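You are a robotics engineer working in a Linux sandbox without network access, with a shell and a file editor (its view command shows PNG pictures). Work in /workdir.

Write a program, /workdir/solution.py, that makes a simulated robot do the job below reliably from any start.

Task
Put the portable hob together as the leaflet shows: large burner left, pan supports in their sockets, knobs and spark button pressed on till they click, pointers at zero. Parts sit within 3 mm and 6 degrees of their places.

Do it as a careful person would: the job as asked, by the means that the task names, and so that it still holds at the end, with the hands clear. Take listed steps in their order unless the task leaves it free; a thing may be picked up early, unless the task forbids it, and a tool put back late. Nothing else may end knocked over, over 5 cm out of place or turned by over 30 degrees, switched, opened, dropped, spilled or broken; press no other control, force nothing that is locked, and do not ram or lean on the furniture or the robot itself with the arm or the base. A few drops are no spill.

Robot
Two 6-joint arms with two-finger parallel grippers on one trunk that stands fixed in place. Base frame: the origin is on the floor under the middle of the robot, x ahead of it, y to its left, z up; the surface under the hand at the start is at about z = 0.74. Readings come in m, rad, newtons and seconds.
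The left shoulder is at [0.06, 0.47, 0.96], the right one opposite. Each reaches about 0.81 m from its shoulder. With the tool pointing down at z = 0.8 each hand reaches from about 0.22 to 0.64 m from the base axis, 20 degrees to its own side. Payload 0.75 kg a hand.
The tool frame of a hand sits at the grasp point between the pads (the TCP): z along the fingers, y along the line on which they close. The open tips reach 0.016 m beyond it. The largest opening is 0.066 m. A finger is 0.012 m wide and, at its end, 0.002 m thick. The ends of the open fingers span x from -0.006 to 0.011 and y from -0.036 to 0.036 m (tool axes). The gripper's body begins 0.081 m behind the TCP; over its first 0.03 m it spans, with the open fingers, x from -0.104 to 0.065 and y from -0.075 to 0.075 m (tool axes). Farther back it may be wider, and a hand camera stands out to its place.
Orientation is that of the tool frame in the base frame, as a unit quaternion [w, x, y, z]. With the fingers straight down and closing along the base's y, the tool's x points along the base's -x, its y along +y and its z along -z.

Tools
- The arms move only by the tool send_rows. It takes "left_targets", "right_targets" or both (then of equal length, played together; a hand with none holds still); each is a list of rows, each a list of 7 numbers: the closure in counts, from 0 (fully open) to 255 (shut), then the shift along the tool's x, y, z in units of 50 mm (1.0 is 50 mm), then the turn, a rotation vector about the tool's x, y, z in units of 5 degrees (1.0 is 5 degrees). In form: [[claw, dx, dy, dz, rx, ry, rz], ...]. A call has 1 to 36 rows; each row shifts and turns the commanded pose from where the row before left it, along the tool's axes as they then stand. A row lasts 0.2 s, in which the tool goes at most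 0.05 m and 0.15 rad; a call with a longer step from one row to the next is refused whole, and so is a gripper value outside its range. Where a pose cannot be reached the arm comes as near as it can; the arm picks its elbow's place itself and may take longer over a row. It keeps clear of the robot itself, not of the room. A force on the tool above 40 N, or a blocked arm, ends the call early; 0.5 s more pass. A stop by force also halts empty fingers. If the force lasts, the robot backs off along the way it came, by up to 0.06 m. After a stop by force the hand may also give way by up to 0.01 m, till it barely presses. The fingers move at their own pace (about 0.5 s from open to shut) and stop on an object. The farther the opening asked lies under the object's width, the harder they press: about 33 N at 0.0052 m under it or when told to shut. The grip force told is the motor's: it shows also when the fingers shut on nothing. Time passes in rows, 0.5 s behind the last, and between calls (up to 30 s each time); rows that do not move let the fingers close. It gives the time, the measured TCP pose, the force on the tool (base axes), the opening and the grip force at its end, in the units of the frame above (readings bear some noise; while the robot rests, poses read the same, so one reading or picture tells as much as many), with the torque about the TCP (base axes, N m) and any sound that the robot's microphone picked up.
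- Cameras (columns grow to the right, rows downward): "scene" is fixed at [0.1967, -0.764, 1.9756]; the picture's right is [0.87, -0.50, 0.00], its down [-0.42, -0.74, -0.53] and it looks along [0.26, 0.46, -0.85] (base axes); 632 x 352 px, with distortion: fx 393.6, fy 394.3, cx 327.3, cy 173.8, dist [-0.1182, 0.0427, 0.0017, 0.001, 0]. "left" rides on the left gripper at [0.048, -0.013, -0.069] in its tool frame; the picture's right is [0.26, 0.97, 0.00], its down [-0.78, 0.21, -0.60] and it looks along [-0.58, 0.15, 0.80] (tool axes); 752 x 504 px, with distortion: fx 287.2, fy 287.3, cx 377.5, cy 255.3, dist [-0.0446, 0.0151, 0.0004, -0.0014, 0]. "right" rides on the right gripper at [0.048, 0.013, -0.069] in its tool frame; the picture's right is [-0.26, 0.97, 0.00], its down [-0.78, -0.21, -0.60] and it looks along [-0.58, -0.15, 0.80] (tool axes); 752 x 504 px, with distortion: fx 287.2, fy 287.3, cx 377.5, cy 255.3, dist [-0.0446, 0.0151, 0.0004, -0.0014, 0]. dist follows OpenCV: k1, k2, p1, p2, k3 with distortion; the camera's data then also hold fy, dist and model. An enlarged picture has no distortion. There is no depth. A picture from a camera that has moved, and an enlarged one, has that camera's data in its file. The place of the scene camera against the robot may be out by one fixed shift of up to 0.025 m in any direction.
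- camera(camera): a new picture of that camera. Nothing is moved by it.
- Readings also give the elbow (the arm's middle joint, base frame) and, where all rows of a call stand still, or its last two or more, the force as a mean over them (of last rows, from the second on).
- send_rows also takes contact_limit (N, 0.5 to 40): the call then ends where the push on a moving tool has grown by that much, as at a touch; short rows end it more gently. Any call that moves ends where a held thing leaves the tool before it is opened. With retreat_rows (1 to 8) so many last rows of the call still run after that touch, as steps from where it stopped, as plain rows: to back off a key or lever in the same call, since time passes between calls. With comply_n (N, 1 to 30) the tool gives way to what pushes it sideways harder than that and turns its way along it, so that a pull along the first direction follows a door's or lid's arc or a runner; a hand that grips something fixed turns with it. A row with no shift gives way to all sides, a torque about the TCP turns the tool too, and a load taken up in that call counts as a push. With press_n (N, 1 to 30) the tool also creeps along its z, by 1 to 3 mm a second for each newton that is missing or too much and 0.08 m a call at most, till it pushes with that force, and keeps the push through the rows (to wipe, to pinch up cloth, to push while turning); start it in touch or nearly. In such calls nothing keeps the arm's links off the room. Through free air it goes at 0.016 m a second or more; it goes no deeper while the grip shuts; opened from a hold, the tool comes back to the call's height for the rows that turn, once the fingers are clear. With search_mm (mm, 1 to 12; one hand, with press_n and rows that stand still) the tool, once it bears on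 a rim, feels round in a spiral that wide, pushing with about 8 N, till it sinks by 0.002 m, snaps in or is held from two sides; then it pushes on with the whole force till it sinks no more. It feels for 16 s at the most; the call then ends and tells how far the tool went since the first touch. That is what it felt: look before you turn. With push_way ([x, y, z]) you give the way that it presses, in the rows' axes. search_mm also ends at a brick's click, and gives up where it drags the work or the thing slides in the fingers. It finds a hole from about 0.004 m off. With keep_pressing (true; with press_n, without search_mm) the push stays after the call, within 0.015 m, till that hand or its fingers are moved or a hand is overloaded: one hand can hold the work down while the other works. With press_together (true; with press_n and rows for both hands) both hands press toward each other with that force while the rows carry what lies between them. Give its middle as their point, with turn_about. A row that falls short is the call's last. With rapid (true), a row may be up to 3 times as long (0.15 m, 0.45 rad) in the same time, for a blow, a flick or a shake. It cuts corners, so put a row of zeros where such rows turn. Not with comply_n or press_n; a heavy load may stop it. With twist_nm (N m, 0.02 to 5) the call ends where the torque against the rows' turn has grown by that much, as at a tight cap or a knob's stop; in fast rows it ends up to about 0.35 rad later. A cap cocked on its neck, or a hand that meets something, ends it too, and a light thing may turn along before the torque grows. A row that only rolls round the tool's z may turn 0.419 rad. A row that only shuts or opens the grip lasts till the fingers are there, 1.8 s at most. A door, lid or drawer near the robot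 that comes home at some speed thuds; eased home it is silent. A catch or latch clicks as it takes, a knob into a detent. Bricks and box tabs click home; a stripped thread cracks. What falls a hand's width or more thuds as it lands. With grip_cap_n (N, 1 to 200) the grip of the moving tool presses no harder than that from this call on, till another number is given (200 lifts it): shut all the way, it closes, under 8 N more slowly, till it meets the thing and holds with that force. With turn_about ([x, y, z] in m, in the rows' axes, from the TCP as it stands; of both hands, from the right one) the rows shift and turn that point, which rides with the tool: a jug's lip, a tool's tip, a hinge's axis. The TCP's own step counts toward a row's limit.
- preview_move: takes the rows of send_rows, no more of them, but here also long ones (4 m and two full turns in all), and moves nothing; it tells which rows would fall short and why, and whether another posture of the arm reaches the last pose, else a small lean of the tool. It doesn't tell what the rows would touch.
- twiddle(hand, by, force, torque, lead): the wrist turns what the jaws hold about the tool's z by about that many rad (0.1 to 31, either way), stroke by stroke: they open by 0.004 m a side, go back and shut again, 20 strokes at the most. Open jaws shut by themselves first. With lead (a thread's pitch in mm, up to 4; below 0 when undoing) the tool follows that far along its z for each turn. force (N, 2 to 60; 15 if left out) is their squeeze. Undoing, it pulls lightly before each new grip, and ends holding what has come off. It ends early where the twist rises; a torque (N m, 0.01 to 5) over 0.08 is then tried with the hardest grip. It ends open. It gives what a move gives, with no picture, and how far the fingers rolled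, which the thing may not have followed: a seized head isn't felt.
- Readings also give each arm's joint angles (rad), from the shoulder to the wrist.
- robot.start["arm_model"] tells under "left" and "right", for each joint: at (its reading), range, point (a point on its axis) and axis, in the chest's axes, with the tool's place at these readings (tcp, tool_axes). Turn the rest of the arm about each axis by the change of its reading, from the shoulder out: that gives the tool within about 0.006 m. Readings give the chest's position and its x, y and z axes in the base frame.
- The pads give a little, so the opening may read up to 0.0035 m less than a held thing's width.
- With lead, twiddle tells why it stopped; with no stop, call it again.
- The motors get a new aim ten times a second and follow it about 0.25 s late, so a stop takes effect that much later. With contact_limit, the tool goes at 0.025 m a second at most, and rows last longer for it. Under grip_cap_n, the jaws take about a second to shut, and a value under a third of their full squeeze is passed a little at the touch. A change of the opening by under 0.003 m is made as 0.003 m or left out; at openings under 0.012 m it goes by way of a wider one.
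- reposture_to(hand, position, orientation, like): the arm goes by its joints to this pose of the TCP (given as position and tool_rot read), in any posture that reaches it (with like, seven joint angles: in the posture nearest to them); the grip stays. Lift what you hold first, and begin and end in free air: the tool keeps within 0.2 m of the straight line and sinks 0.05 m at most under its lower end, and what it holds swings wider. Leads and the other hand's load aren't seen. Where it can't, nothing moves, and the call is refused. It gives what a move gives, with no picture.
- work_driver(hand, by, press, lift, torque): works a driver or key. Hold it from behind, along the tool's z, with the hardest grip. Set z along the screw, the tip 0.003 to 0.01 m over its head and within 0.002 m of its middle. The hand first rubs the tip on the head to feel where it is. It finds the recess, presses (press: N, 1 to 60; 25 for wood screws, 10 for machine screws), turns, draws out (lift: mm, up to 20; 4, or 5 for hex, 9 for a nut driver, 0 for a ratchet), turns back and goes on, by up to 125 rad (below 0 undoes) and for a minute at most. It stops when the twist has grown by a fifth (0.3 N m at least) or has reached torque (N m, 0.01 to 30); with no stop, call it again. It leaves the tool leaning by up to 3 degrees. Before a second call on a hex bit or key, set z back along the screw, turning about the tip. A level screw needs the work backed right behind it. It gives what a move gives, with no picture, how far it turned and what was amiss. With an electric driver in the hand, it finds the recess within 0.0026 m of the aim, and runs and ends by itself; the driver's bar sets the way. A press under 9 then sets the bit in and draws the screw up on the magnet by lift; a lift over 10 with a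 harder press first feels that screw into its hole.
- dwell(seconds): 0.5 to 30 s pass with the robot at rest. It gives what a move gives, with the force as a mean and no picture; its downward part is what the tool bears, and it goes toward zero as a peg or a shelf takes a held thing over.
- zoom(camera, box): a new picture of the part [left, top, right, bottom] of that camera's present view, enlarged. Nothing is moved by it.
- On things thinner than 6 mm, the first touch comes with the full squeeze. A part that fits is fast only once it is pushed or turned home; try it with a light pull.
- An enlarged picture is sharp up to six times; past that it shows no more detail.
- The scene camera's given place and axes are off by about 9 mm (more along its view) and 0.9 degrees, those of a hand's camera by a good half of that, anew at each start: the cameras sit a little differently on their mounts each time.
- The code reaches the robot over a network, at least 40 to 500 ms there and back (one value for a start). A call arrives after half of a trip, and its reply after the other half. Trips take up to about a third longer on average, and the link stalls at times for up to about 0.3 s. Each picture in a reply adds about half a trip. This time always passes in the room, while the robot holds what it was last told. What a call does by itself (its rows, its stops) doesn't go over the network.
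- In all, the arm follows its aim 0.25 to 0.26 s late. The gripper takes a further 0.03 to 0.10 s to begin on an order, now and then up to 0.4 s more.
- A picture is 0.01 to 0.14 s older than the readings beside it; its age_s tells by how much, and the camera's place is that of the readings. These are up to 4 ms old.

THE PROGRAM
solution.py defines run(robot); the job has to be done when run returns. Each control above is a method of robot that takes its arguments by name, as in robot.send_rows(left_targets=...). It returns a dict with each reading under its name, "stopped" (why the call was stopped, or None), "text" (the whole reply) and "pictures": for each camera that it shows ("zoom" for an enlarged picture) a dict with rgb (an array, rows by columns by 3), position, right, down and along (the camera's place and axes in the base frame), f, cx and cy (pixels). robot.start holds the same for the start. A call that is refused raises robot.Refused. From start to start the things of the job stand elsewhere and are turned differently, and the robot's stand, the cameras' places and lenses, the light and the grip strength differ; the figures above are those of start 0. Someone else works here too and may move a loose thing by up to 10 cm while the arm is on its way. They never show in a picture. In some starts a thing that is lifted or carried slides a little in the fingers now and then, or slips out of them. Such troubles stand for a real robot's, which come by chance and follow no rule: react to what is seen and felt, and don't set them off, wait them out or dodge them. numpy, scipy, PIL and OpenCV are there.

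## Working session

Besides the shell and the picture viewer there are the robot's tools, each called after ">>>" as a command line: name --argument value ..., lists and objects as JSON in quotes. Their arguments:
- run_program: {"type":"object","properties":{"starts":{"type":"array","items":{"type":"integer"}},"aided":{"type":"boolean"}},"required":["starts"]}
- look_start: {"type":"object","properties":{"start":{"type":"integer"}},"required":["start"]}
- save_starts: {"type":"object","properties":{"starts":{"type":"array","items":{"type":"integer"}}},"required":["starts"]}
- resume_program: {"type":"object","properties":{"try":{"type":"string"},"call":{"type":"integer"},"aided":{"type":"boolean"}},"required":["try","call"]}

Start 0 reads:
time_s: 0.0
left_position: [0.3369, 0.1041, 1.0299]
left_tool_rot: [-0.004, 0.003, 1.0, 0.007]
left_ft_force: [-0.3, -0.1, -0.2]
left_ft_torque: [-0.04, -0.01, -0.02]
left_width: 0.0659
left_grasp_force: 0.0
left_joint angles: [0.923, 0.363, 0.0, 1.173, 0.0, 1.621, 0.918]
left_elbow: [0.1581, 0.341, 1.2189]
right_position: [0.3644, -0.2033, 1.0163]
right_tool_rot: [-0.004, -0.002, 1.0, -0.004]
right_ft_force: [-0.4, 1.6, -0.5]
right_ft_torque: [-0.04, 0.03, 0.03]
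right_width: 0.0659
right_grasp_force: 0.0
right_joint angles: [0.719, 0.169, 0.0, 1.501, 0.0, 1.485, 0.716]
right_elbow: [0.1422, -0.398, 1.2459]
chest position: [-0.0001, -0.0, 0.9599]
chest axes: [[1.0, -0.0004, 0.0], [0.0004, 1.0, 0.0], [0.0, 0.0, 1.0]]
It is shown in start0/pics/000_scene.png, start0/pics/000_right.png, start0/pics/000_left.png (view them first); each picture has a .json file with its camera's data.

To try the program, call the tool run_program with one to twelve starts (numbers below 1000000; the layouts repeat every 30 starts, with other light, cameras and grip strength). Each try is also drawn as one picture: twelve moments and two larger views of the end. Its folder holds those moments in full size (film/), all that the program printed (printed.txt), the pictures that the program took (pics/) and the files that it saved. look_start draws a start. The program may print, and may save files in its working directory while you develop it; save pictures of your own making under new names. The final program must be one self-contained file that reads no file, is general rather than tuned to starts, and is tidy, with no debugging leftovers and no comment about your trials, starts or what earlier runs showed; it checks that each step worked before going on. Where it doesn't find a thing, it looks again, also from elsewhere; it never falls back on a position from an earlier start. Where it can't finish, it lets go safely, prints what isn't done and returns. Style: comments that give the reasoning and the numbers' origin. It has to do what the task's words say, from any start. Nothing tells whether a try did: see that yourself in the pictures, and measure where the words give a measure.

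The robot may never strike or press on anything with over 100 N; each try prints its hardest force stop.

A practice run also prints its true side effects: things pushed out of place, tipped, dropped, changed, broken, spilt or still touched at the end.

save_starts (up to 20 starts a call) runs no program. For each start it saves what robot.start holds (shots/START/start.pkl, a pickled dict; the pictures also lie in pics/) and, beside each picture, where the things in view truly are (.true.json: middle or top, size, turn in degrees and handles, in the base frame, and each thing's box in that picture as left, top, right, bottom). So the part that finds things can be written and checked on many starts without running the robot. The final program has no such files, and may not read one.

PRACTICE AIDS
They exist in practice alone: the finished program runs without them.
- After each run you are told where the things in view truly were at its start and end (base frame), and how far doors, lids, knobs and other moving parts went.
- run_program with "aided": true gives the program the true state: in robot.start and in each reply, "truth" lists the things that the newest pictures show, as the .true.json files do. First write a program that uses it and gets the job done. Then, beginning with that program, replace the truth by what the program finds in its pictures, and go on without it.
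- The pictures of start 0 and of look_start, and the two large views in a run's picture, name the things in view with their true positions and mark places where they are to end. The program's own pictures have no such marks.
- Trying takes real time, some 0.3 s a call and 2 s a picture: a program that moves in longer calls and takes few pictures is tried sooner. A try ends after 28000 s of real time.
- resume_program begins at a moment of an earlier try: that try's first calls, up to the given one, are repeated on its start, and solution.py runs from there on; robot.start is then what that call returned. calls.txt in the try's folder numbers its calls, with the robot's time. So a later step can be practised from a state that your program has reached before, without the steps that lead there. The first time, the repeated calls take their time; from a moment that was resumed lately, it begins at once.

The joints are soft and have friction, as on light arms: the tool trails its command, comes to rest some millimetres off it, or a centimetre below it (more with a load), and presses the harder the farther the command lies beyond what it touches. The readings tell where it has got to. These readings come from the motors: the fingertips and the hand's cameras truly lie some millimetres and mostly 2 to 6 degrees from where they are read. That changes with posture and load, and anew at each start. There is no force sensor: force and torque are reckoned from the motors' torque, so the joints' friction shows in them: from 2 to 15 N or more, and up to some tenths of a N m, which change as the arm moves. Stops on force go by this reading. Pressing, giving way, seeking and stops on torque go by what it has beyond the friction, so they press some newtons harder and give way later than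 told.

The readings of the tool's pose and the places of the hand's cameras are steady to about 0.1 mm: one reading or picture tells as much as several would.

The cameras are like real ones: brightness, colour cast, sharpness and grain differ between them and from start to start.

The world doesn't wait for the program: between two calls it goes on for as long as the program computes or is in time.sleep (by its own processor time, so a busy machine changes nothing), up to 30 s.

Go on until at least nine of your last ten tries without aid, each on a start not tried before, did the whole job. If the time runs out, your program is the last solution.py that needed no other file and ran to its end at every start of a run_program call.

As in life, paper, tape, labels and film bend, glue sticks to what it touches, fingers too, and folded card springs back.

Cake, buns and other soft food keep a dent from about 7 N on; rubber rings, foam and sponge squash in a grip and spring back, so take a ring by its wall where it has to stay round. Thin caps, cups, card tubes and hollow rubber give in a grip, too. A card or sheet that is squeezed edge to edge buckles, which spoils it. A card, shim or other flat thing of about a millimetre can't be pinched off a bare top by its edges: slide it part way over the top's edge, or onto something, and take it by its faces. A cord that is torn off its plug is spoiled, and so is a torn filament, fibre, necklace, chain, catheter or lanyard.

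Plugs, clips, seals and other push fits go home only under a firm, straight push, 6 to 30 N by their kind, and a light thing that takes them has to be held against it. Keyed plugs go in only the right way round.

```bash
cd /workdir; ls -laR . | head -50; cat start0/pics/*.json; nproc; free -g; python3 -V; pip list 2>/dev/null | head -50
```

```text
.:
total 16
drwxr-xr-x  4 agent agent 4096 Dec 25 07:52 .
drwxr-xr-x 22 root  root  4096 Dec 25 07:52 ..
drwxr-xr-x  2 agent agent 4096 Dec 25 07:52 pics
drwxr-xr-x  3 agent agent 4096 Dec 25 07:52 start0

./pics:
total 8
drwxr-xr-x 2 agent agent 4096 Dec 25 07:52 .
drwxr-xr-x 4 agent agent 4096 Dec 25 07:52 ..

./start0:
total 12
drwxr-xr-x 3 agent agent 4096 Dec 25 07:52 .
drwxr-xr-x 4 agent agent 4096 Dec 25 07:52 ..
drwxr-xr-x 2 agent agent 4096 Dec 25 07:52 pics

./start0/pics:
total 1460
drwxr-xr-x 2 agent agent   4096 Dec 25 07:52 .
drwxr-xr-x 3 agent agent   4096 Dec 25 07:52 ..
-rw-r--r-- 1 agent agent    275 Jan  1  1970 000_left.json
-rw-r--r-- 1 agent agent 592280 Jan  1  1970 000_left.png
-rw-r--r-- 1 agent agent    280 Jan  1  1970 000_right.json
-rw-r--r-- 1 agent agent 509518 Jan  1  1970 000_right.png
-rw-r--r-- 1 agent agent    275 Jan  1  1970 000_scene.json
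-rw-r--r-- 1 agent agent 364794 Jan  1  1970 000_scene.png
{"position": [0.2897, 0.0919, 1.099], "right": [-0.2512, 0.9678, 0.0158], "down": [0.7828, 0.1935, 0.5914], "along": [0.5694, 0.161, -0.8062], "f": 287.2, "cx": 377.5, "cy": 255.3, "fy": 287.3, "dist": [-0.0446, 0.0151, 0.0004, -0.0014, 0], "model": "radial", "age_s": 0.031}{"position": [0.3178, -0.1899, 1.0866], "right": [0.2532, 0.9674, -0.0109], "down": [0.7823, -0.1981, 0.5906], "along": [0.5692, -0.1581, -0.8069], "f": 287.2, "cx": 377.5, "cy": 255.3, "fy": 287.3, "dist": [-0.0446, 0.0151, 0.0004, -0.0014, 0], "model": "radial", "age_s": 0.039}{"position": [0.1967, -0.764, 1.9756], "right": [0.8674, -0.4977, 0.0], "down": [-0.4234, -0.7379, -0.5257], "along": [0.2616, 0.4559, -0.8507], "f": 393.6, "cx": 327.3, "cy": 173.8, "fy": 394.3, "dist": [-0.1182, 0.0427, 0.0017, 0.001, 0], "model": "radial", "age_s": 0.082}2
               total        used        free      shared  buff/cache   available
Mem:               3           0           3           0           0           3
Swap:              0           0           0
Python 3.13.15
```

View /workdir/start0/pics/000_scene.png

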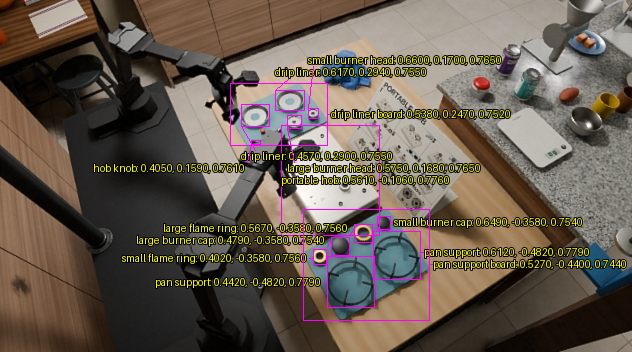

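View /workdir/start0/pics/000_right.png

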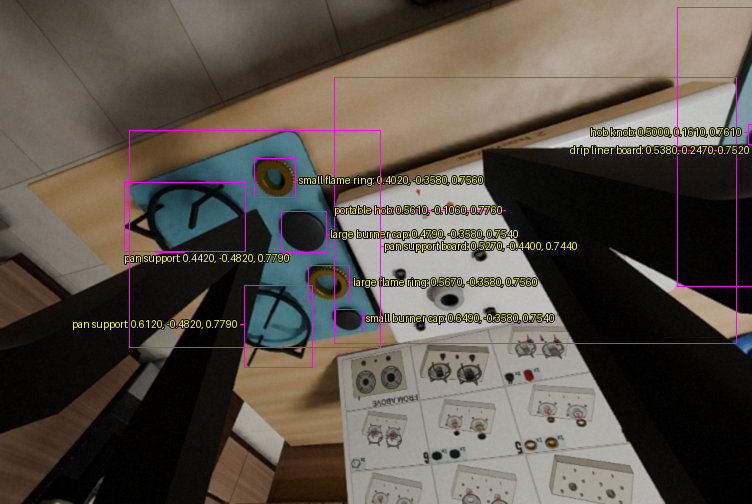

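View /workdir/start0/pics/000_left.png

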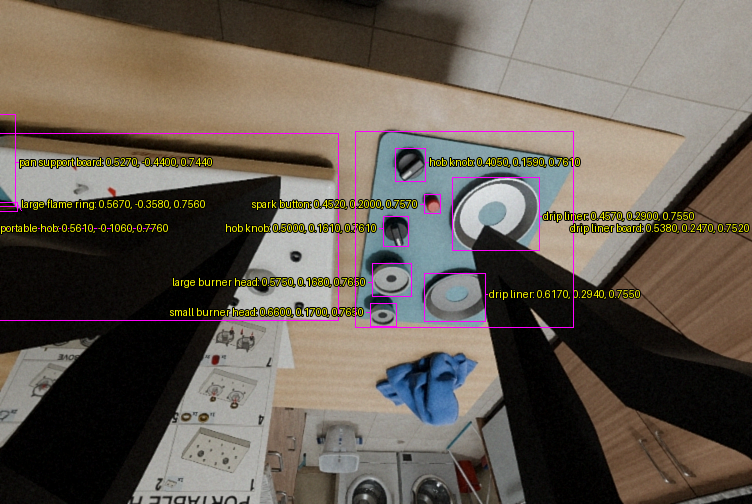

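>>> save_starts --starts '[0,1,2,3,4,5,6,7,8,9,10,11,12,13,14,15,16,17,18,19]'

```text
shots/0: start.pkl, pics/000_scene.true.json, pics/000_right.true.json, pics/000_left.true.json
shots/1: start.pkl, pics/000_scene.true.json, pics/000_right.true.json, pics/000_left.true.json
shots/2: start.pkl, pics/000_scene.true.json, pics/000_right.true.json, pics/000_left.true.json
shots/3: start.pkl, pics/000_scene.true.json, pics/000_right.true.json, pics/000_left.true.json
shots/4: start.pkl, pics/000_scene.true.json, pics/000_right.true.json, pics/000_left.true.json
shots/5: start.pkl, pics/000_scene.true.json, pics/000_right.true.json, pics/000_left.true.json
shots/6: start.pkl, pics/000_scene.true.json, pics/000_right.true.json, pics/000_left.true.json
shots/7: start.pkl, pics/000_scene.true.json, pics/000_right.true.json, pics/000_left.true.json
shots/8: start.pkl, pics/000_scene.true.json, pics/000_right.true.json, pics/000_left.true.json
shots/9: start.pkl, pics/000_scene.true.json, pics/000_right.true.json, pics/000_left.true.json
shots/10: start.pkl, pics/000_scene.true.json, pics/000_right.true.json, pics/000_left.true.json
shots/11: start.pkl, pics/000_scene.true.json, pics/000_right.true.json, pics/000_left.true.json
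shots/12: start.pkl, pics/000_scene.true.json, pics/000_right.true.json, pics/000_left.true.json
shots/13: start.pkl, pics/000_scene.true.json, pics/000_right.true.json, pics/000_left.true.json
shots/14: start.pkl, pics/000_scene.true.json, pics/000_right.true.json, pics/000_left.true.json
shots/15: start.pkl, pics/000_scene.true.json, pics/000_right.true.json, pics/000_left.true.json
shots/16: start.pkl, pics/000_scene.true.json, pics/000_right.true.json, pics/000_left.true.json
shots/17: start.pkl, pics/000_scene.true.json, pics/000_right.true.json, pics/000_left.true.json
shots/18: start.pkl, pics/000_scene.true.json, pics/000_right.true.json, pics/000_left.true.json
shots/19: start.pkl, pics/000_scene.true.json, pics/000_right.true.json, pics/000_left.true.json
```

>>> look_start --start 1

```text
time_s: 0.0
left_position: [0.3352, 0.1095, 1.0196]
left_tool_rot: [-0.005, 0.002, 1.0, 0.006]
left_ft_force: [0.8, -0.6, -0.2]
left_ft_torque: [0.01, 0.02, 0.02]
left_width: 0.066
left_grasp_force: 0.2
left_joint angles: [0.918, 0.34, 0.0, 1.243, 0.002, 1.574, 0.915]
left_elbow: [0.1551, 0.3461, 1.2231]
right_position: [0.3698, -0.1927, 1.0261]
right_tool_rot: [-0.006, -0.002, 1.0, -0.005]
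right_ft_force: [-0.4, -0.7, 0.1]
right_ft_torque: [0.01, 0.02, 0.0]
right_width: 0.066
right_grasp_force: 0.1
right_joint angles: [0.73, 0.206, 0.0, 1.417, 0.002, 1.536, 0.724]
right_elbow: [0.1492, -0.39, 1.242]
chest position: [-0.0, -0.0, 0.9601]
chest axes: [[1.0, 0.0, 0.0], [0.0, 1.0, 0.0], [0.0, 0.0, 1.0]]
pictures: runs/002_start1/pics/000_scene.png, runs/002_start1/pics/000_right.png, runs/002_start1/pics/000_left.png
```

View /workdir/runs/002_start1/pics/000_scene.png

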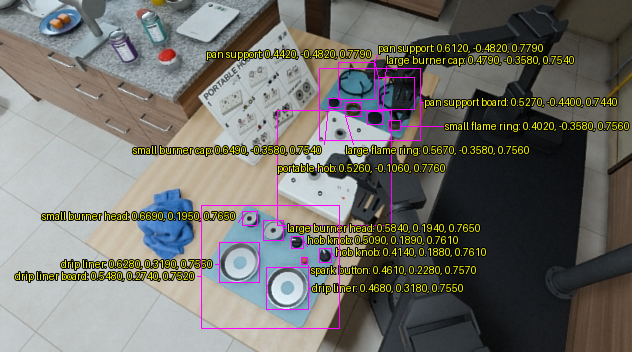

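>>> save_starts --starts '[20,21,22,23,24,25,26,27,28,29,30,31,32,33,34,35,36,37,38,39]'

```text
shots/20: start.pkl, pics/000_scene.true.json, pics/000_right.true.json, pics/000_left.true.json
shots/21: start.pkl, pics/000_scene.true.json, pics/000_right.true.json, pics/000_left.true.json
shots/22: start.pkl, pics/000_scene.true.json, pics/000_right.true.json, pics/000_left.true.json
shots/23: start.pkl, pics/000_scene.true.json, pics/000_right.true.json, pics/000_left.true.json
shots/24: start.pkl, pics/000_scene.true.json, pics/000_right.true.json, pics/000_left.true.json
shots/25: start.pkl, pics/000_scene.true.json, pics/000_right.true.json, pics/000_left.true.json
shots/26: start.pkl, pics/000_scene.true.json, pics/000_right.true.json, pics/000_left.true.json
shots/27: start.pkl, pics/000_scene.true.json, pics/000_right.true.json, pics/000_left.true.json
shots/28: start.pkl, pics/000_scene.true.json, pics/000_right.true.json, pics/000_left.true.json
shots/29: start.pkl, pics/000_scene.true.json, pics/000_right.true.json, pics/000_left.true.json
shots/30: start.pkl, pics/000_scene.true.json, pics/000_right.true.json, pics/000_left.true.json
shots/31: start.pkl, pics/000_scene.true.json, pics/000_right.true.json, pics/000_left.true.json
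shots/32: start.pkl, pics/000_scene.true.json, pics/000_right.true.json, pics/000_left.true.json
shots/33: start.pkl, pics/000_scene.true.json, pics/000_right.true.json, pics/000_left.true.json
shots/34: start.pkl, pics/000_scene.true.json, pics/000_right.true.json, pics/000_left.true.json
shots/35: start.pkl, pics/000_scene.true.json, pics/000_right.true.json, pics/000_left.true.json
shots/36: start.pkl, pics/000_scene.true.json, pics/000_right.true.json, pics/000_left.true.json
shots/37: start.pkl, pics/000_scene.true.json, pics/000_right.true.json, pics/000_left.true.json
shots/38: start.pkl, pics/000_scene.true.json, pics/000_right.true.json, pics/000_left.true.json
shots/39: start.pkl, pics/000_scene.true.json, pics/000_right.true.json, pics/000_left.true.json
```

```bash
cd /workdir; cat > tab.py <<'E'
import json,pickle,numpy as np,sys
for s in range(40):
    T={}
    allt=[]
    for c in ['scene','left','right']:
        for t in json.load(open(f'shots/{s}/pics/000_{c}.true.json'))['things']:
            k=(t['name'],tuple(t['centre']))
            if k not in T: T[k]=t
    st=pickle.load(open(f'shots/{s}/start.pkl','rb'))
    print('---',s,st['scene']['position'],st['scene']['f'],st['scene']['rgb'].shape,st['left']['f'],st['left']['rgb'].shape,st['chest position'],st['arm_model']['left']['point'][1],st['arm_model']['right']['point'][1])
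    if s<8 or s==30:
      for k,t in sorted(T.items()):
        print('  ',t['name'],t['centre'],t['size'],t['yaw'],t['foot_top_z'],{a:b for a,b in t.items() if a not in('name','centre','size','yaw','foot_top_z','box','tilt')} or '')
    else:
      print('   ',[(t['name'],t['centre'],t['yaw']) for k,t in sorted(T.items()) if 'board' in t['name'] or 'portable' in t['name']], len(T))
E
python3 tab.py
```

```text
Traceback (most recent call last):
  File "/workdir/tab.py", line 10, in <module>
    print('---',s,st['scene']['position'],st['scene']['f'],st['scene']['rgb'].shape,st['left']['f'],st['left']['rgb'].shape,st['chest position'],st['arm_model']['left']['point'][1],st['arm_model']['right']['point'][1])
                  ~~^^^^^^^^^
KeyError: 'scene'
```

```bash
cd /workdir; sed -i "s/    st=pickle.load(open(f'shots\/{s}\/start.pkl','rb'))/    st=pickle.load(open(f'shots\/{s}\/start.pkl','rb')); st.update(st['pictures'])/" tab.py; python3 tab.py
```

```text
--- 0 [ 0.1967 -0.764   1.9756] 393.6 (352, 632, 3) 287.2 (504, 752, 3) [-0.0001, -0.0, 0.9599] [0.06, 0.47, 0.0] [0.06, -0.47, 0.0]
   drip liner [0.457, 0.29, 0.755] [0.116, 0.113, 0.014] -89.0 [0.748, 0.762] 
   drip liner [0.617, 0.294, 0.755] [0.116, 0.113, 0.014] -89.0 [0.748, 0.762] 
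   drip liner board [0.538, 0.247, 0.752] [0.25, 0.335, 0.024] -89.0 [0.74, 0.764] 
   hob knob [0.405, 0.159, 0.761] [0.036, 0.034, 0.027] -129.0 [0.748, 0.775] 
   hob knob [0.5, 0.161, 0.761] [0.036, 0.034, 0.027] -64.0 [0.748, 0.775] 
   large burner cap [0.479, -0.358, 0.754] [0.058, 0.058, 0.013] -90.0 [0.748, 0.761] 
   large burner head [0.575, 0.168, 0.765] [0.058, 0.058, 0.033] -89.0 [0.749, 0.782] 
   large flame ring [0.567, -0.358, 0.756] [0.058, 0.058, 0.016] -90.0 [0.748, 0.764] 
   pan support [0.442, -0.482, 0.779] [0.142, 0.142, 0.062] -90.0 [0.748, 0.81] 
   pan support [0.612, -0.482, 0.779] [0.142, 0.142, 0.062] -90.0 [0.748, 0.81] 
   pan support board [0.527, -0.44, 0.744] [0.25, 0.335, 0.008] -90.0 [0.74, 0.748] 
   portable hob [0.561, -0.106, 0.776] [0.37, 0.258, 0.073] -87.0 [0.74, 0.813] 
   small burner cap [0.649, -0.358, 0.754] [0.044, 0.044, 0.013] -90.0 [0.748, 0.761] 
   small burner head [0.66, 0.17, 0.765] [0.044, 0.044, 0.033] -89.0 [0.749, 0.782] 
   small flame ring [0.402, -0.358, 0.756] [0.044, 0.044, 0.016] -90.0 [0.748, 0.764] 
   spark button [0.452, 0.2, 0.757] [0.018, 0.018, 0.018] -179.0 [0.748, 0.766] 
--- 1 [0.301  0.428  1.6948] 332.1 (352, 632, 3) 287.2 (504, 752, 3) [-0.0, -0.0, 0.9601] [0.06, 0.47, 0.0] [0.06, -0.47, 0.0]
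   drip liner [0.468, 0.318, 0.755] [0.116, 0.113, 0.014] -90.0 [0.748, 0.762] 
   drip liner [0.628, 0.319, 0.755] [0.116, 0.113, 0.014] -90.0 [0.748, 0.762] 
   drip liner board [0.548, 0.274, 0.752] [0.25, 0.335, 0.024] -90.0 [0.74, 0.764] 
   hob knob [0.414, 0.188, 0.761] [0.036, 0.034, 0.027] -130.0 [0.748, 0.775] 
   hob knob [0.509, 0.189, 0.761] [0.036, 0.034, 0.027] -65.0 [0.748, 0.775] 
   large burner cap [0.479, -0.358, 0.754] [0.058, 0.058, 0.013] -90.0 [0.748, 0.761] 
   large burner head [0.584, 0.194, 0.765] [0.058, 0.058, 0.033] -90.0 [0.749, 0.782] 
   large flame ring [0.567, -0.358, 0.756] [0.058, 0.058, 0.016] -90.0 [0.748, 0.764] 
   pan support [0.442, -0.482, 0.779] [0.142, 0.142, 0.062] -90.0 [0.748, 0.81] 
   pan support [0.612, -0.482, 0.779] [0.142, 0.142, 0.062] -90.0 [0.748, 0.81] 
   pan support board [0.527, -0.44, 0.744] [0.25, 0.335, 0.008] -90.0 [0.74, 0.748] 
   portable hob [0.526, -0.106, 0.776] [0.37, 0.258, 0.073] -92.0 [0.74, 0.813] 
   small burner cap [0.649, -0.358, 0.754] [0.044, 0.044, 0.013] -90.0 [0.748, 0.761] 
   small burner head [0.669, 0.195, 0.765] [0.044, 0.044, 0.033] -90.0 [0.749, 0.782] 
   small flame ring [0.402, -0.358, 0.756] [0.044, 0.044, 0.016] -90.0 [0.748, 0.764] 
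   spark button [0.461, 0.228, 0.757] [0.018, 0.018, 0.018] -180.0 [0.748, 0.766] 
--- 2 [-0.0481 -0.9863  2.2433] 438.2 (352, 632, 3) 287.2 (504, 752, 3) [-0.0, 0.0001, 0.9601] [0.06, 0.47, 0.0] [0.06, -0.47, 0.0]
   drip liner [0.459, 0.292, 0.755] [0.116, 0.113, 0.014] -86.0 [0.748, 0.762] 
   drip liner [0.619, 0.302, 0.755] [0.116, 0.113, 0.014] -86.0 [0.748, 0.762] 
   drip liner board [0.542, 0.252, 0.752] [0.25, 0.335, 0.024] -86.0 [0.74, 0.764] 
   hob knob [0.412, 0.159, 0.761] [0.036, 0.034, 0.027] -126.0 [0.748, 0.775] 
   hob knob [0.507, 0.165, 0.761] [0.036, 0.034, 0.027] -61.0 [0.748, 0.775] 
   large burner cap [0.479, -0.358, 0.754] [0.058, 0.058, 0.013] -90.0 [0.748, 0.761] 
   large burner head [0.582, 0.175, 0.765] [0.058, 0.058, 0.033] -86.0 [0.749, 0.782] 
   large flame ring [0.567, -0.358, 0.756] [0.058, 0.058, 0.016] -90.0 [0.748, 0.764] 
   pan support [0.442, -0.482, 0.779] [0.142, 0.142, 0.062] -90.0 [0.748, 0.81] 
   pan support [0.612, -0.482, 0.779] [0.142, 0.142, 0.062] -90.0 [0.748, 0.81] 
   pan support board [0.527, -0.44, 0.744] [0.25, 0.335, 0.008] -90.0 [0.74, 0.748] 
   portable hob [0.558, -0.109, 0.776] [0.37, 0.258, 0.073] -89.0 [0.74, 0.813] 
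   small burner cap [0.649, -0.358, 0.754] [0.044, 0.044, 0.013] -90.0 [0.748, 0.761] 
   small burner head [0.667, 0.18, 0.765] [0.044, 0.044, 0.033] -86.0 [0.749, 0.782] 
   small flame ring [0.402, -0.358, 0.756] [0.044, 0.044, 0.016] -90.0 [0.748, 0.764] 
   spark button [0.457, 0.202, 0.757] [0.018, 0.018, 0.018] -176.0 [0.748, 0.766] 
--- 3 [ 0.1635 -0.814   1.9346] 394.9 (352, 632, 3) 287.2 (504, 752, 3) [0.0001, 0.0001, 0.96] [0.06, 0.47, 0.0] [0.06, -0.47, 0.0]
   drip liner [0.472, 0.307, 0.755] [0.116, 0.113, 0.014] -87.0 [0.748, 0.762] 
   drip liner [0.632, 0.314, 0.755] [0.116, 0.113, 0.014] -87.0 [0.748, 0.762] 
   drip liner board [0.554, 0.266, 0.752] [0.25, 0.335, 0.024] -87.0 [0.74, 0.764] 
   hob knob [0.424, 0.174, 0.761] [0.036, 0.034, 0.027] -127.0 [0.748, 0.775] 
   hob knob [0.518, 0.179, 0.761] [0.036, 0.034, 0.027] -62.0 [0.748, 0.775] 
   large burner cap [0.479, -0.358, 0.754] [0.058, 0.058, 0.013] -90.0 [0.748, 0.761] 
   large burner head [0.593, 0.187, 0.765] [0.058, 0.058, 0.033] -87.0 [0.749, 0.782] 
   large flame ring [0.567, -0.358, 0.756] [0.058, 0.058, 0.016] -90.0 [0.748, 0.764] 
   pan support [0.442, -0.482, 0.779] [0.142, 0.142, 0.062] -90.0 [0.748, 0.81] 
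   pan support [0.612, -0.482, 0.779] [0.142, 0.142, 0.062] -90.0 [0.748, 0.81] 
   pan support board [0.527, -0.44, 0.744] [0.25, 0.335, 0.008] -90.0 [0.74, 0.748] 
   portable hob [0.572, -0.106, 0.776] [0.37, 0.258, 0.073] -88.0 [0.74, 0.813] 
   small burner cap [0.649, -0.358, 0.754] [0.044, 0.044, 0.013] -90.0 [0.748, 0.761] 
   small burner head [0.678, 0.192, 0.765] [0.044, 0.044, 0.033] -87.0 [0.749, 0.782] 
   small flame ring [0.402, -0.358, 0.756] [0.044, 0.044, 0.016] -90.0 [0.748, 0.764] 
   spark button [0.469, 0.216, 0.757] [0.018, 0.018, 0.018] -177.0 [0.748, 0.766] 
--- 4 [0.2388 0.6232 1.4816] 370.7 (352, 632, 3) 287.2 (504, 752, 3) [-0.0001, 0.0, 0.96] [0.06, 0.47, 0.0] [0.06, -0.47, 0.0]
   drip liner [0.455, 0.279, 0.755] [0.116, 0.113, 0.014] -81.0 [0.748, 0.762] 
   drip liner [0.613, 0.304, 0.755] [0.116, 0.113, 0.014] -81.0 [0.748, 0.762] 
   drip liner board [0.541, 0.247, 0.752] [0.25, 0.335, 0.024] -81.0 [0.74, 0.764] 
   hob knob [0.421, 0.142, 0.761] [0.036, 0.034, 0.027] -121.0 [0.748, 0.775] 
   hob knob [0.515, 0.157, 0.761] [0.036, 0.034, 0.027] -56.0 [0.748, 0.775] 
   large burner cap [0.479, -0.358, 0.754] [0.058, 0.058, 0.013] -90.0 [0.748, 0.761] 
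   large burner head [0.588, 0.173, 0.765] [0.058, 0.058, 0.033] -81.0 [0.749, 0.782] 
   large flame ring [0.567, -0.358, 0.756] [0.058, 0.058, 0.016] -90.0 [0.748, 0.764] 
   pan support [0.442, -0.482, 0.779] [0.142, 0.142, 0.062] -90.0 [0.748, 0.81] 
   pan support [0.612, -0.482, 0.779] [0.142, 0.142, 0.062] -90.0 [0.748, 0.81] 
   pan support board [0.527, -0.44, 0.744] [0.25, 0.335, 0.008] -90.0 [0.74, 0.748] 
   portable hob [0.542, -0.109, 0.776] [0.37, 0.258, 0.073] -88.0 [0.74, 0.813] 
   small burner cap [0.649, -0.358, 0.754] [0.044, 0.044, 0.013] -90.0 [0.748, 0.761] 
   small burner head [0.672, 0.187, 0.765] [0.044, 0.044, 0.033] -81.0 [0.749, 0.782] 
   small flame ring [0.402, -0.358, 0.756] [0.044, 0.044, 0.016] -90.0 [0.748, 0.764] 
   spark button [0.462, 0.189, 0.757] [0.018, 0.018, 0.018] -171.0 [0.748, 0.766] 
--- 5 [0.1822 0.3113 1.6949] 364.0 (352, 632, 3) 287.2 (504, 752, 3) [0.0001, 0.0, 0.9599] [0.06, 0.47, 0.0] [0.06, -0.47, 0.0]
   drip liner [0.481, 0.301, 0.755] [0.116, 0.113, 0.014] -96.0 [0.748, 0.762] 
   drip liner [0.641, 0.285, 0.755] [0.116, 0.113, 0.014] -96.0 [0.748, 0.762] 
   drip liner board [0.557, 0.248, 0.752] [0.25, 0.335, 0.024] -96.0 [0.74, 0.764] 
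   hob knob [0.414, 0.177, 0.761] [0.036, 0.034, 0.027] -136.0 [0.748, 0.775] 
   hob knob [0.509, 0.167, 0.761] [0.036, 0.034, 0.027] -71.0 [0.748, 0.775] 
   large burner cap [0.48, -0.359, 0.754] [0.058, 0.058, 0.013] -91.0 [0.748, 0.761] 
   large burner head [0.584, 0.165, 0.765] [0.058, 0.058, 0.033] -96.0 [0.749, 0.782] 
   large flame ring [0.568, -0.36, 0.756] [0.058, 0.058, 0.016] -91.0 [0.748, 0.764] 
   pan support [0.441, -0.483, 0.779] [0.142, 0.142, 0.062] -91.0 [0.748, 0.81] 
   pan support [0.611, -0.485, 0.779] [0.142, 0.142, 0.062] -91.0 [0.748, 0.81] 
   pan support board [0.527, -0.442, 0.744] [0.25, 0.335, 0.008] -91.0 [0.74, 0.748] 
   portable hob [0.561, -0.11, 0.776] [0.37, 0.258, 0.073] -90.0 [0.74, 0.813] 
   small burner cap [0.65, -0.361, 0.754] [0.044, 0.044, 0.013] -91.0 [0.748, 0.761] 
   small burner head [0.668, 0.157, 0.765] [0.044, 0.044, 0.033] -96.0 [0.749, 0.782] 
   small flame ring [0.403, -0.358, 0.756] [0.044, 0.044, 0.016] -91.0 [0.748, 0.764] 
   spark button [0.465, 0.212, 0.757] [0.018, 0.018, 0.018] 174.0 [0.748, 0.766] 
--- 6 [-0.0676  0.9732  2.0829] 438.2 (352, 632, 3) 287.2 (504, 752, 3) [-0.0, -0.0, 0.9601] [0.06, 0.47, 0.0] [0.06, -0.47, 0.0]
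   drip liner [0.468, 0.304, 0.755] [0.116, 0.113, 0.014] -98.0 [0.748, 0.762] 
   drip liner [0.626, 0.282, 0.755] [0.116, 0.113, 0.014] -98.0 [0.748, 0.762] 
   drip liner board [0.541, 0.248, 0.752] [0.25, 0.335, 0.024] -98.0 [0.74, 0.764] 
   hob knob [0.395, 0.182, 0.761] [0.036, 0.034, 0.027] -138.0 [0.748, 0.775] 
   hob knob [0.49, 0.169, 0.761] [0.036, 0.034, 0.027] -73.0 [0.748, 0.775] 
   large burner cap [0.479, -0.358, 0.754] [0.058, 0.058, 0.013] -90.0 [0.748, 0.761] 
   large burner head [0.565, 0.164, 0.765] [0.058, 0.058, 0.033] -98.0 [0.749, 0.782] 
   large flame ring [0.567, -0.358, 0.756] [0.058, 0.058, 0.016] -90.0 [0.748, 0.764] 
   pan support [0.442, -0.482, 0.779] [0.142, 0.142, 0.062] -90.0 [0.748, 0.81] 
   pan support [0.612, -0.482, 0.779] [0.142, 0.142, 0.062] -90.0 [0.748, 0.81] 
   portable hob [0.558, -0.103, 0.776] [0.37, 0.258, 0.073] -92.0 [0.74, 0.813] 
   small burner cap [0.649, -0.358, 0.754] [0.044, 0.044, 0.013] -90.0 [0.748, 0.761] 
   small burner head [0.649, 0.153, 0.765] [0.044, 0.044, 0.033] -98.0 [0.749, 0.782] 
   small flame ring [0.402, -0.358, 0.756] [0.044, 0.044, 0.016] -90.0 [0.748, 0.764] 
   spark button [0.448, 0.216, 0.757] [0.018, 0.018, 0.018] 172.0 [0.748, 0.766] 
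--- 7 [-0.2385 -0.7017  1.7845] 438.2 (352, 632, 3) 287.2 (504, 752, 3) [0.0001, 0.0001, 0.9599] [0.06, 0.47, 0.0] [0.06, -0.47, 0.0]
   drip liner [0.478, 0.318, 0.755] [0.116, 0.113, 0.014] -91.0 [0.748, 0.762] 
   drip liner [0.638, 0.315, 0.755] [0.116, 0.113, 0.014] -91.0 [0.748, 0.762] 
   drip liner board [0.557, 0.271, 0.752] [0.25, 0.335, 0.024] -91.0 [0.74, 0.764] 
   hob knob [0.42, 0.189, 0.761] [0.036, 0.034, 0.027] -131.0 [0.748, 0.775] 
   hob knob [0.515, 0.187, 0.761] [0.036, 0.034, 0.027] -66.0 [0.748, 0.775] 
   large burner cap [0.465, -0.359, 0.754] [0.058, 0.058, 0.013] -92.0 [0.748, 0.761] 
   large burner head [0.59, 0.191, 0.765] [0.058, 0.058, 0.033] -91.0 [0.749, 0.782] 
   large flame ring [0.553, -0.362, 0.756] [0.058, 0.058, 0.016] -92.0 [0.748, 0.764] 
   pan support [0.424, -0.482, 0.779] [0.142, 0.142, 0.062] -92.0 [0.748, 0.81] 
   pan support [0.594, -0.487, 0.779] [0.142, 0.142, 0.062] -92.0 [0.748, 0.81] 
   pan support board [0.51, -0.442, 0.744] [0.25, 0.335, 0.008] -92.0 [0.74, 0.748] 
   portable hob [0.52, -0.106, 0.776] [0.37, 0.258, 0.073] -88.0 [0.74, 0.813] 
   small burner cap [0.635, -0.364, 0.754] [0.044, 0.044, 0.013] -92.0 [0.748, 0.761] 
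   small burner head [0.675, 0.189, 0.765] [0.044, 0.044, 0.033] -91.0 [0.749, 0.782] 
   small flame ring [0.388, -0.356, 0.756] [0.044, 0.044, 0.016] -92.0 [0.748, 0.764] 
   spark button [0.469, 0.228, 0.757] [0.018, 0.018, 0.018] 179.0 [0.748, 0.766] 
--- 8 [ 0.0574 -0.7842  1.3828] 352.0 (352, 632, 3) 287.2 (504, 752, 3) [0.0001, -0.0001, 0.9602] [0.06, 0.47, 0.0] [0.06, -0.47, 0.0]
    [('pan support board', [0.508, -0.442, 0.744], -87.0), ('portable hob', [0.566, -0.105, 0.776], -90.0), ('portable hob leaflet', [0.835, -0.178, 0.873], -93.0)] 16
--- 9 [ 0.3097 -0.7701  1.5345] 300.7 (352, 632, 3) 287.2 (504, 752, 3) [0.0, -0.0001, 0.9601] [0.06, 0.47, 0.0] [0.06, -0.47, 0.0]
    [('drip liner board', [0.537, 0.242, 0.752], -87.0), ('pan support board', [0.527, -0.44, 0.744], -90.0), ('portable hob', [0.572, -0.111, 0.776], -89.0)] 16
--- 10 [-0.068   0.8876  2.1601] 438.2 (352, 632, 3) 287.2 (504, 752, 3) [-0.0001, 0.0001, 0.9599] [0.06, 0.47, 0.0] [0.06, -0.47, 0.0]
    [('drip liner board', [0.53, 0.247, 0.752], -90.0), ('pan support board', [0.524, -0.436, 0.744], -90.0), ('portable hob', [0.547, -0.105, 0.776], -90.0)] 16
--- 11 [ 0.1344 -0.8056  1.4006] 344.2 (352, 632, 3) 287.2 (504, 752, 3) [-0.0001, -0.0001, 0.9601] [0.06, 0.47, 0.0] [0.06, -0.47, 0.0]
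    [('drip liner board', [0.548, 0.27, 0.752], -98.0), ('portable hob', [0.554, -0.102, 0.776], -90.0)] 15
--- 12 [ 0.3118 -0.7285  1.6148] 264.9 (352, 632, 3) 287.2 (504, 752, 3) [0.0002, -0.0, 0.9601] [0.06, 0.47, 0.0] [0.06, -0.47, 0.0]
    [('portable hob', [0.547, -0.105, 0.776], -90.0)] 14
--- 13 [0.2229 0.6327 1.3925] 373.0 (352, 632, 3) 287.2 (504, 752, 3) [-0.0003, 0.0, 0.96] [0.06, 0.47, 0.0] [0.06, -0.47, 0.0]
    [('drip liner board', [0.511, 0.209, 0.752], -93.0), ('pan support board', [0.477, -0.49, 0.744], -90.0), ('portable hob', [0.501, -0.152, 0.776], -92.0)] 16
--- 14 [0.2304 0.9637 1.6016] 438.2 (352, 632, 3) 287.2 (504, 752, 3) [-0.0, -0.0002, 0.9601] [0.06, 0.47, 0.0] [0.06, -0.47, 0.0]
    [('portable hob', [0.547, -0.105, 0.776], -90.0)] 14
--- 15 [ 0.2773 -0.8394  1.9545] 384.2 (352, 632, 3) 287.2 (504, 752, 3) [0.0, -0.0001, 0.96] [0.06, 0.47, 0.0] [0.06, -0.47, 0.0]
    [('drip liner board', [0.568, 0.27, 0.752], -96.0), ('pan support board', [0.522, -0.44, 0.744], -91.0), ('portable hob', [0.53, -0.099, 0.776], -91.0)] 16
--- 16 [0.2692 0.5079 1.6036] 343.3 (352, 632, 3) 287.2 (504, 752, 3) [0.0002, -0.0, 0.9601] [0.06, 0.47, 0.0] [0.06, -0.47, 0.0]
    [('drip liner board', [0.542, 0.252, 0.752], -92.0), ('portable hob', [0.544, -0.103, 0.776], -90.0)] 15
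--- 17 [ 0.122  -1.0413  1.7115] 437.0 (352, 632, 3) 287.2 (504, 752, 3) [0.0001, -0.0001, 0.9599] [0.06, 0.47, 0.0] [0.06, -0.47, 0.0]
    [('drip liner board', [0.544, 0.265, 0.752], -94.0), ('portable hob', [0.54, -0.106, 0.776], -91.0)] 15
--- 18 [ 0.0583 -1.8586  2.1077] 438.2 (352, 632, 3) 287.2 (504, 752, 3) [-0.0001, -0.0, 0.96] [0.06, 0.47, 0.0] [0.06, -0.47, 0.0]
    [('drip liner board', [0.551, 0.272, 0.752], -96.0), ('pan support board', [0.527, -0.44, 0.744], -90.0), ('portable hob', [0.567, -0.108, 0.776], -89.0)] 16
--- 19 [ 0.2699 -0.8609  1.4136] 333.4 (352, 632, 3) 287.2 (504, 752, 3) [0.0, 0.0001, 0.9599] [0.06, 0.47, 0.0] [0.06, -0.47, 0.0]
    [('drip liner board', [0.533, 0.231, 0.752], -86.0), ('pan support board', [0.527, -0.44, 0.744], -90.0), ('portable hob', [0.542, -0.11, 0.776], -91.0)] 16
--- 20 [-0.2723 -1.0009  2.0775] 438.2 (352, 632, 3) 287.2 (504, 752, 3) [-0.0, 0.0001, 0.9601] [0.06, 0.47, 0.0] [0.06, -0.47, 0.0]
    [('drip liner board', [0.522, 0.228, 0.752], -95.0), ('pan support board', [0.527, -0.44, 0.744], -90.0), ('portable hob', [0.566, -0.11, 0.776], -90.0)] 16
--- 21 [ 0.2568 -0.8007  1.4685] 311.6 (352, 632, 3) 287.2 (504, 752, 3) [-0.0, 0.0002, 0.96] [0.06, 0.47, 0.0] [0.06, -0.47, 0.0]
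    [('drip liner board', [0.534, 0.258, 0.752], -101.0), ('portable hob', [0.514, -0.104, 0.776], -87.0)] 15
--- 22 [0.0835 0.3958 1.5722] 373.0 (352, 632, 3) 287.2 (504, 752, 3) [0.0001, 0.0002, 0.96] [0.06, 0.47, 0.0] [0.06, -0.47, 0.0]
    [('drip liner board', [0.541, 0.237, 0.752], -89.0), ('pan support board', [0.527, -0.44, 0.744], -90.0), ('portable hob', [0.555, -0.107, 0.776], -88.0)] 16
--- 23 [0.1117 0.4742 1.5508] 358.6 (352, 632, 3) 287.2 (504, 752, 3) [0.0001, 0.0001, 0.9601] [0.06, 0.47, 0.0] [0.06, -0.47, 0.0]
    [('drip liner board', [0.542, 0.26, 0.752], -96.0), ('pan support board', [0.527, -0.44, 0.744], -90.0), ('portable hob', [0.547, -0.105, 0.776], -90.0)] 16
--- 24 [-0.0735 -1.8947  2.0224] 438.2 (352, 632, 3) 287.2 (504, 752, 3) [-0.0002, -0.0, 0.9599] [0.06, 0.47, 0.0] [0.06, -0.47, 0.0]
    [('drip liner board', [0.543, 0.267, 0.752], -80.0), ('pan support board', [0.535, -0.439, 0.744], -89.0), ('portable hob', [0.547, -0.105, 0.776], -90.0)] 16
--- 25 [-0.7499 -1.4845  2.0662] 438.2 (352, 632, 3) 287.2 (504, 752, 3) [0.0, -0.0001, 0.9602] [0.06, 0.47, 0.0] [0.06, -0.47, 0.0]
    [('drip liner board', [0.549, 0.243, 0.752], -88.0), ('pan support board', [0.512, -0.441, 0.744], -88.0), ('portable hob', [0.547, -0.105, 0.776], -90.0)] 16
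--- 26 [0.1825 0.6034 1.9873] 438.2 (352, 632, 3) 287.2 (504, 752, 3) [0.0001, -0.0001, 0.9601] [0.06, 0.47, 0.0] [0.06, -0.47, 0.0]
    [('drip liner board', [0.54, 0.268, 0.752], -78.0), ('pan support board', [0.538, -0.445, 0.744], -93.0), ('portable hob', [0.547, -0.105, 0.776], -90.0)] 16
--- 27 [0.1508 0.3927 1.6307] 357.0 (352, 632, 3) 287.2 (504, 752, 3) [-0.0002, -0.0001, 0.9601] [0.06, 0.47, 0.0] [0.06, -0.47, 0.0]
    [('drip liner board', [0.533, 0.247, 0.752], -82.0), ('pan support board', [0.527, -0.44, 0.744], -90.0), ('portable hob', [0.565, -0.105, 0.776], -92.0)] 16
--- 28 [ 0.1885 -0.7634  1.5001] 315.5 (352, 632, 3) 287.2 (504, 752, 3) [-0.0, 0.0001, 0.96] [0.06, 0.47, 0.0] [0.06, -0.47, 0.0]
    [('drip liner board', [0.558, 0.238, 0.752], -93.0), ('pan support board', [0.526, -0.439, 0.744], -88.0), ('portable hob', [0.537, -0.101, 0.776], -90.0)] 16
--- 29 [ 0.0879 -0.7336  1.4674] 342.0 (352, 632, 3) 287.2 (504, 752, 3) [0.0002, -0.0002, 0.96] [0.06, 0.47, 0.0] [0.06, -0.47, 0.0]
    [('drip liner board', [0.538, 0.243, 0.752], -93.0), ('portable hob', [0.535, -0.099, 0.776], -91.0)] 15
--- 30 [ 0.0665 -1.0704  1.6378] 438.2 (352, 632, 3) 287.2 (504, 752, 3) [-0.0001, -0.0001, 0.96] [0.06, 0.47, 0.0] [0.06, -0.47, 0.0]
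   drip liner [0.457, 0.29, 0.755] [0.116, 0.113, 0.014] -89.0 [0.748, 0.762] 
   drip liner [0.617, 0.294, 0.755] [0.116, 0.113, 0.014] -89.0 [0.748, 0.762] 
   drip liner board [0.538, 0.247, 0.752] [0.25, 0.335, 0.024] -89.0 [0.74, 0.764] 
   hob knob [0.405, 0.159, 0.761] [0.036, 0.034, 0.027] -129.0 [0.748, 0.775] 
   hob knob [0.5, 0.161, 0.761] [0.036, 0.034, 0.027] -64.0 [0.748, 0.775] 
   large burner cap [0.479, -0.358, 0.754] [0.058, 0.058, 0.013] -90.0 [0.748, 0.761] 
   large burner head [0.575, 0.168, 0.765] [0.058, 0.058, 0.033] -89.0 [0.749, 0.782] 
   large flame ring [0.567, -0.358, 0.756] [0.058, 0.058, 0.016] -90.0 [0.748, 0.764] 
   pan support [0.442, -0.482, 0.779] [0.142, 0.142, 0.062] -90.0 [0.748, 0.81] 
   pan support [0.612, -0.482, 0.779] [0.142, 0.142, 0.062] -90.0 [0.748, 0.81] 
   portable hob [0.561, -0.105, 0.776] [0.37, 0.258, 0.073] -87.0 [0.74, 0.813] 
   small burner cap [0.649, -0.358, 0.754] [0.044, 0.044, 0.013] -90.0 [0.748, 0.761] 
   small burner head [0.66, 0.17, 0.765] [0.044, 0.044, 0.033] -89.0 [0.749, 0.782] 
   small flame ring [0.402, -0.358, 0.756] [0.044, 0.044, 0.016] -90.0 [0.748, 0.764] 
   spark button [0.452, 0.2, 0.757] [0.018, 0.018, 0.018] -179.0 [0.748, 0.766] 
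--- 31 [-0.1063  0.9727  2.0979] 438.2 (352, 632, 3) 287.2 (504, 752, 3) [0.0001, 0.0, 0.9599] [0.06, 0.47, 0.0] [0.06, -0.47, 0.0]
    [('drip liner board', [0.548, 0.274, 0.752], -90.0), ('pan support board', [0.527, -0.44, 0.744], -90.0), ('portable hob', [0.526, -0.107, 0.776], -92.0)] 16
--- 32 [-0.0444 -1.4405  1.7686] 438.2 (352, 632, 3) 287.2 (504, 752, 3) [0.0002, 0.0001, 0.9601] [0.06, 0.47, 0.0] [0.06, -0.47, 0.0]
    [('drip liner board', [0.542, 0.252, 0.752], -86.0), ('portable hob', [0.558, -0.109, 0.776], -89.0)] 15
--- 33 [ 0.1983 -0.8468  1.375 ] 339.0 (352, 632, 3) 287.2 (504, 752, 3) [-0.0001, 0.0002, 0.9601] [0.06, 0.47, 0.0] [0.06, -0.47, 0.0]
    [('drip liner board', [0.554, 0.265, 0.752], -87.0), ('pan support board', [0.527, -0.44, 0.744], -90.0), ('portable hob', [0.572, -0.106, 0.776], -88.0)] 16
--- 34 [0.1188 0.4739 1.5735] 372.5 (352, 632, 3) 287.2 (504, 752, 3) [-0.0, -0.0001, 0.96] [0.06, 0.47, 0.0] [0.06, -0.47, 0.0]
    [('drip liner board', [0.541, 0.247, 0.752], -81.0), ('portable hob', [0.542, -0.109, 0.776], -88.0)] 15
--- 35 [ 0.0824 -0.7149  1.4656] 335.7 (352, 632, 3) 287.2 (504, 752, 3) [0.0001, 0.0003, 0.9601] [0.06, 0.47, 0.0] [0.06, -0.47, 0.0]
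    [('drip liner board', [0.557, 0.248, 0.752], -96.0), ('portable hob', [0.561, -0.11, 0.776], -90.0)] 15
--- 36 [0.0158 0.5025 1.942 ] 438.2 (352, 632, 3) 287.2 (504, 752, 3) [-0.0001, -0.0001, 0.9601] [0.06, 0.47, 0.0] [0.06, -0.47, 0.0]
    [('drip liner board', [0.541, 0.248, 0.752], -98.0), ('pan support board', [0.527, -0.44, 0.744], -90.0), ('portable hob', [0.558, -0.103, 0.776], -92.0)] 16
--- 37 [0.4287 0.4889 1.675 ] 317.5 (352, 632, 3) 287.2 (504, 752, 3) [-0.0, 0.0, 0.96] [0.06, 0.47, 0.0] [0.06, -0.47, 0.0]
    [('drip liner board', [0.557, 0.271, 0.752], -91.0), ('portable hob', [0.52, -0.106, 0.776], -88.0)] 15
--- 38 [ 0.2822 -0.8588  1.4301] 320.8 (352, 632, 3) 287.2 (504, 752, 3) [-0.0, 0.0003, 0.9599] [0.06, 0.47, 0.0] [0.06, -0.47, 0.0]
    [('drip liner board', [0.551, 0.241, 0.752], -91.0), ('portable hob', [0.566, -0.105, 0.776], -90.0)] 15
--- 39 [0.1282 0.4016 1.6018] 361.3 (352, 632, 3) 287.2 (504, 752, 3) [-0.0002, 0.0, 0.9601] [0.06, 0.47, 0.0] [0.06, -0.47, 0.0]
    [('drip liner board', [0.537, 0.242, 0.752], -87.0), ('pan support board', [0.527, -0.44, 0.744], -90.0), ('portable hob', [0.572, -0.111, 0.776], -89.0)] 16
```

```bash
cd /workdir; mkdir -p v; cat > mont.py <<'E'
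import sys,numpy as np
from PIL import Image, ImageDraw
def mont(files,out,cols=3,scale=1.0,label=True):
    ims=[Image.open(f).convert('RGB') if isinstance(f,str) else Image.fromarray(f) for f in files]
    ims=[i.resize((int(i.width*scale),int(i.height*scale)),Image.LANCZOS) for i in ims]
    w=max(i.width for i in ims);h=max(i.height for i in ims)
    rows=(len(ims)+cols-1)//cols
    M=Image.new('RGB',(w*cols,h*rows))
    for k,i in enumerate(ims):
        if label and isinstance(files[k],str): ImageDraw.Draw(i).text((3,3),files[k][-45:],fill=(255,255,0))
        M.paste(i,(k%cols*w,k//cols*h))
    M.save(out)
if __name__=='__main__':
    mont(sys.argv[4:],sys.argv[1],int(sys.argv[2]),float(sys.argv[3]))
E
python3 mont.py v/m.png 3 1 $(for s in 2 4 8 12 13 18 21 24 25 ; do echo shots/$s/pics/000_scene.png; done)
python3 mont.py v/m2.png 3 0.8 $(for s in 2 4 8 12 13 18  ; do echo shots/$s/pics/000_left.png; done)
```

```text
(no output)
```

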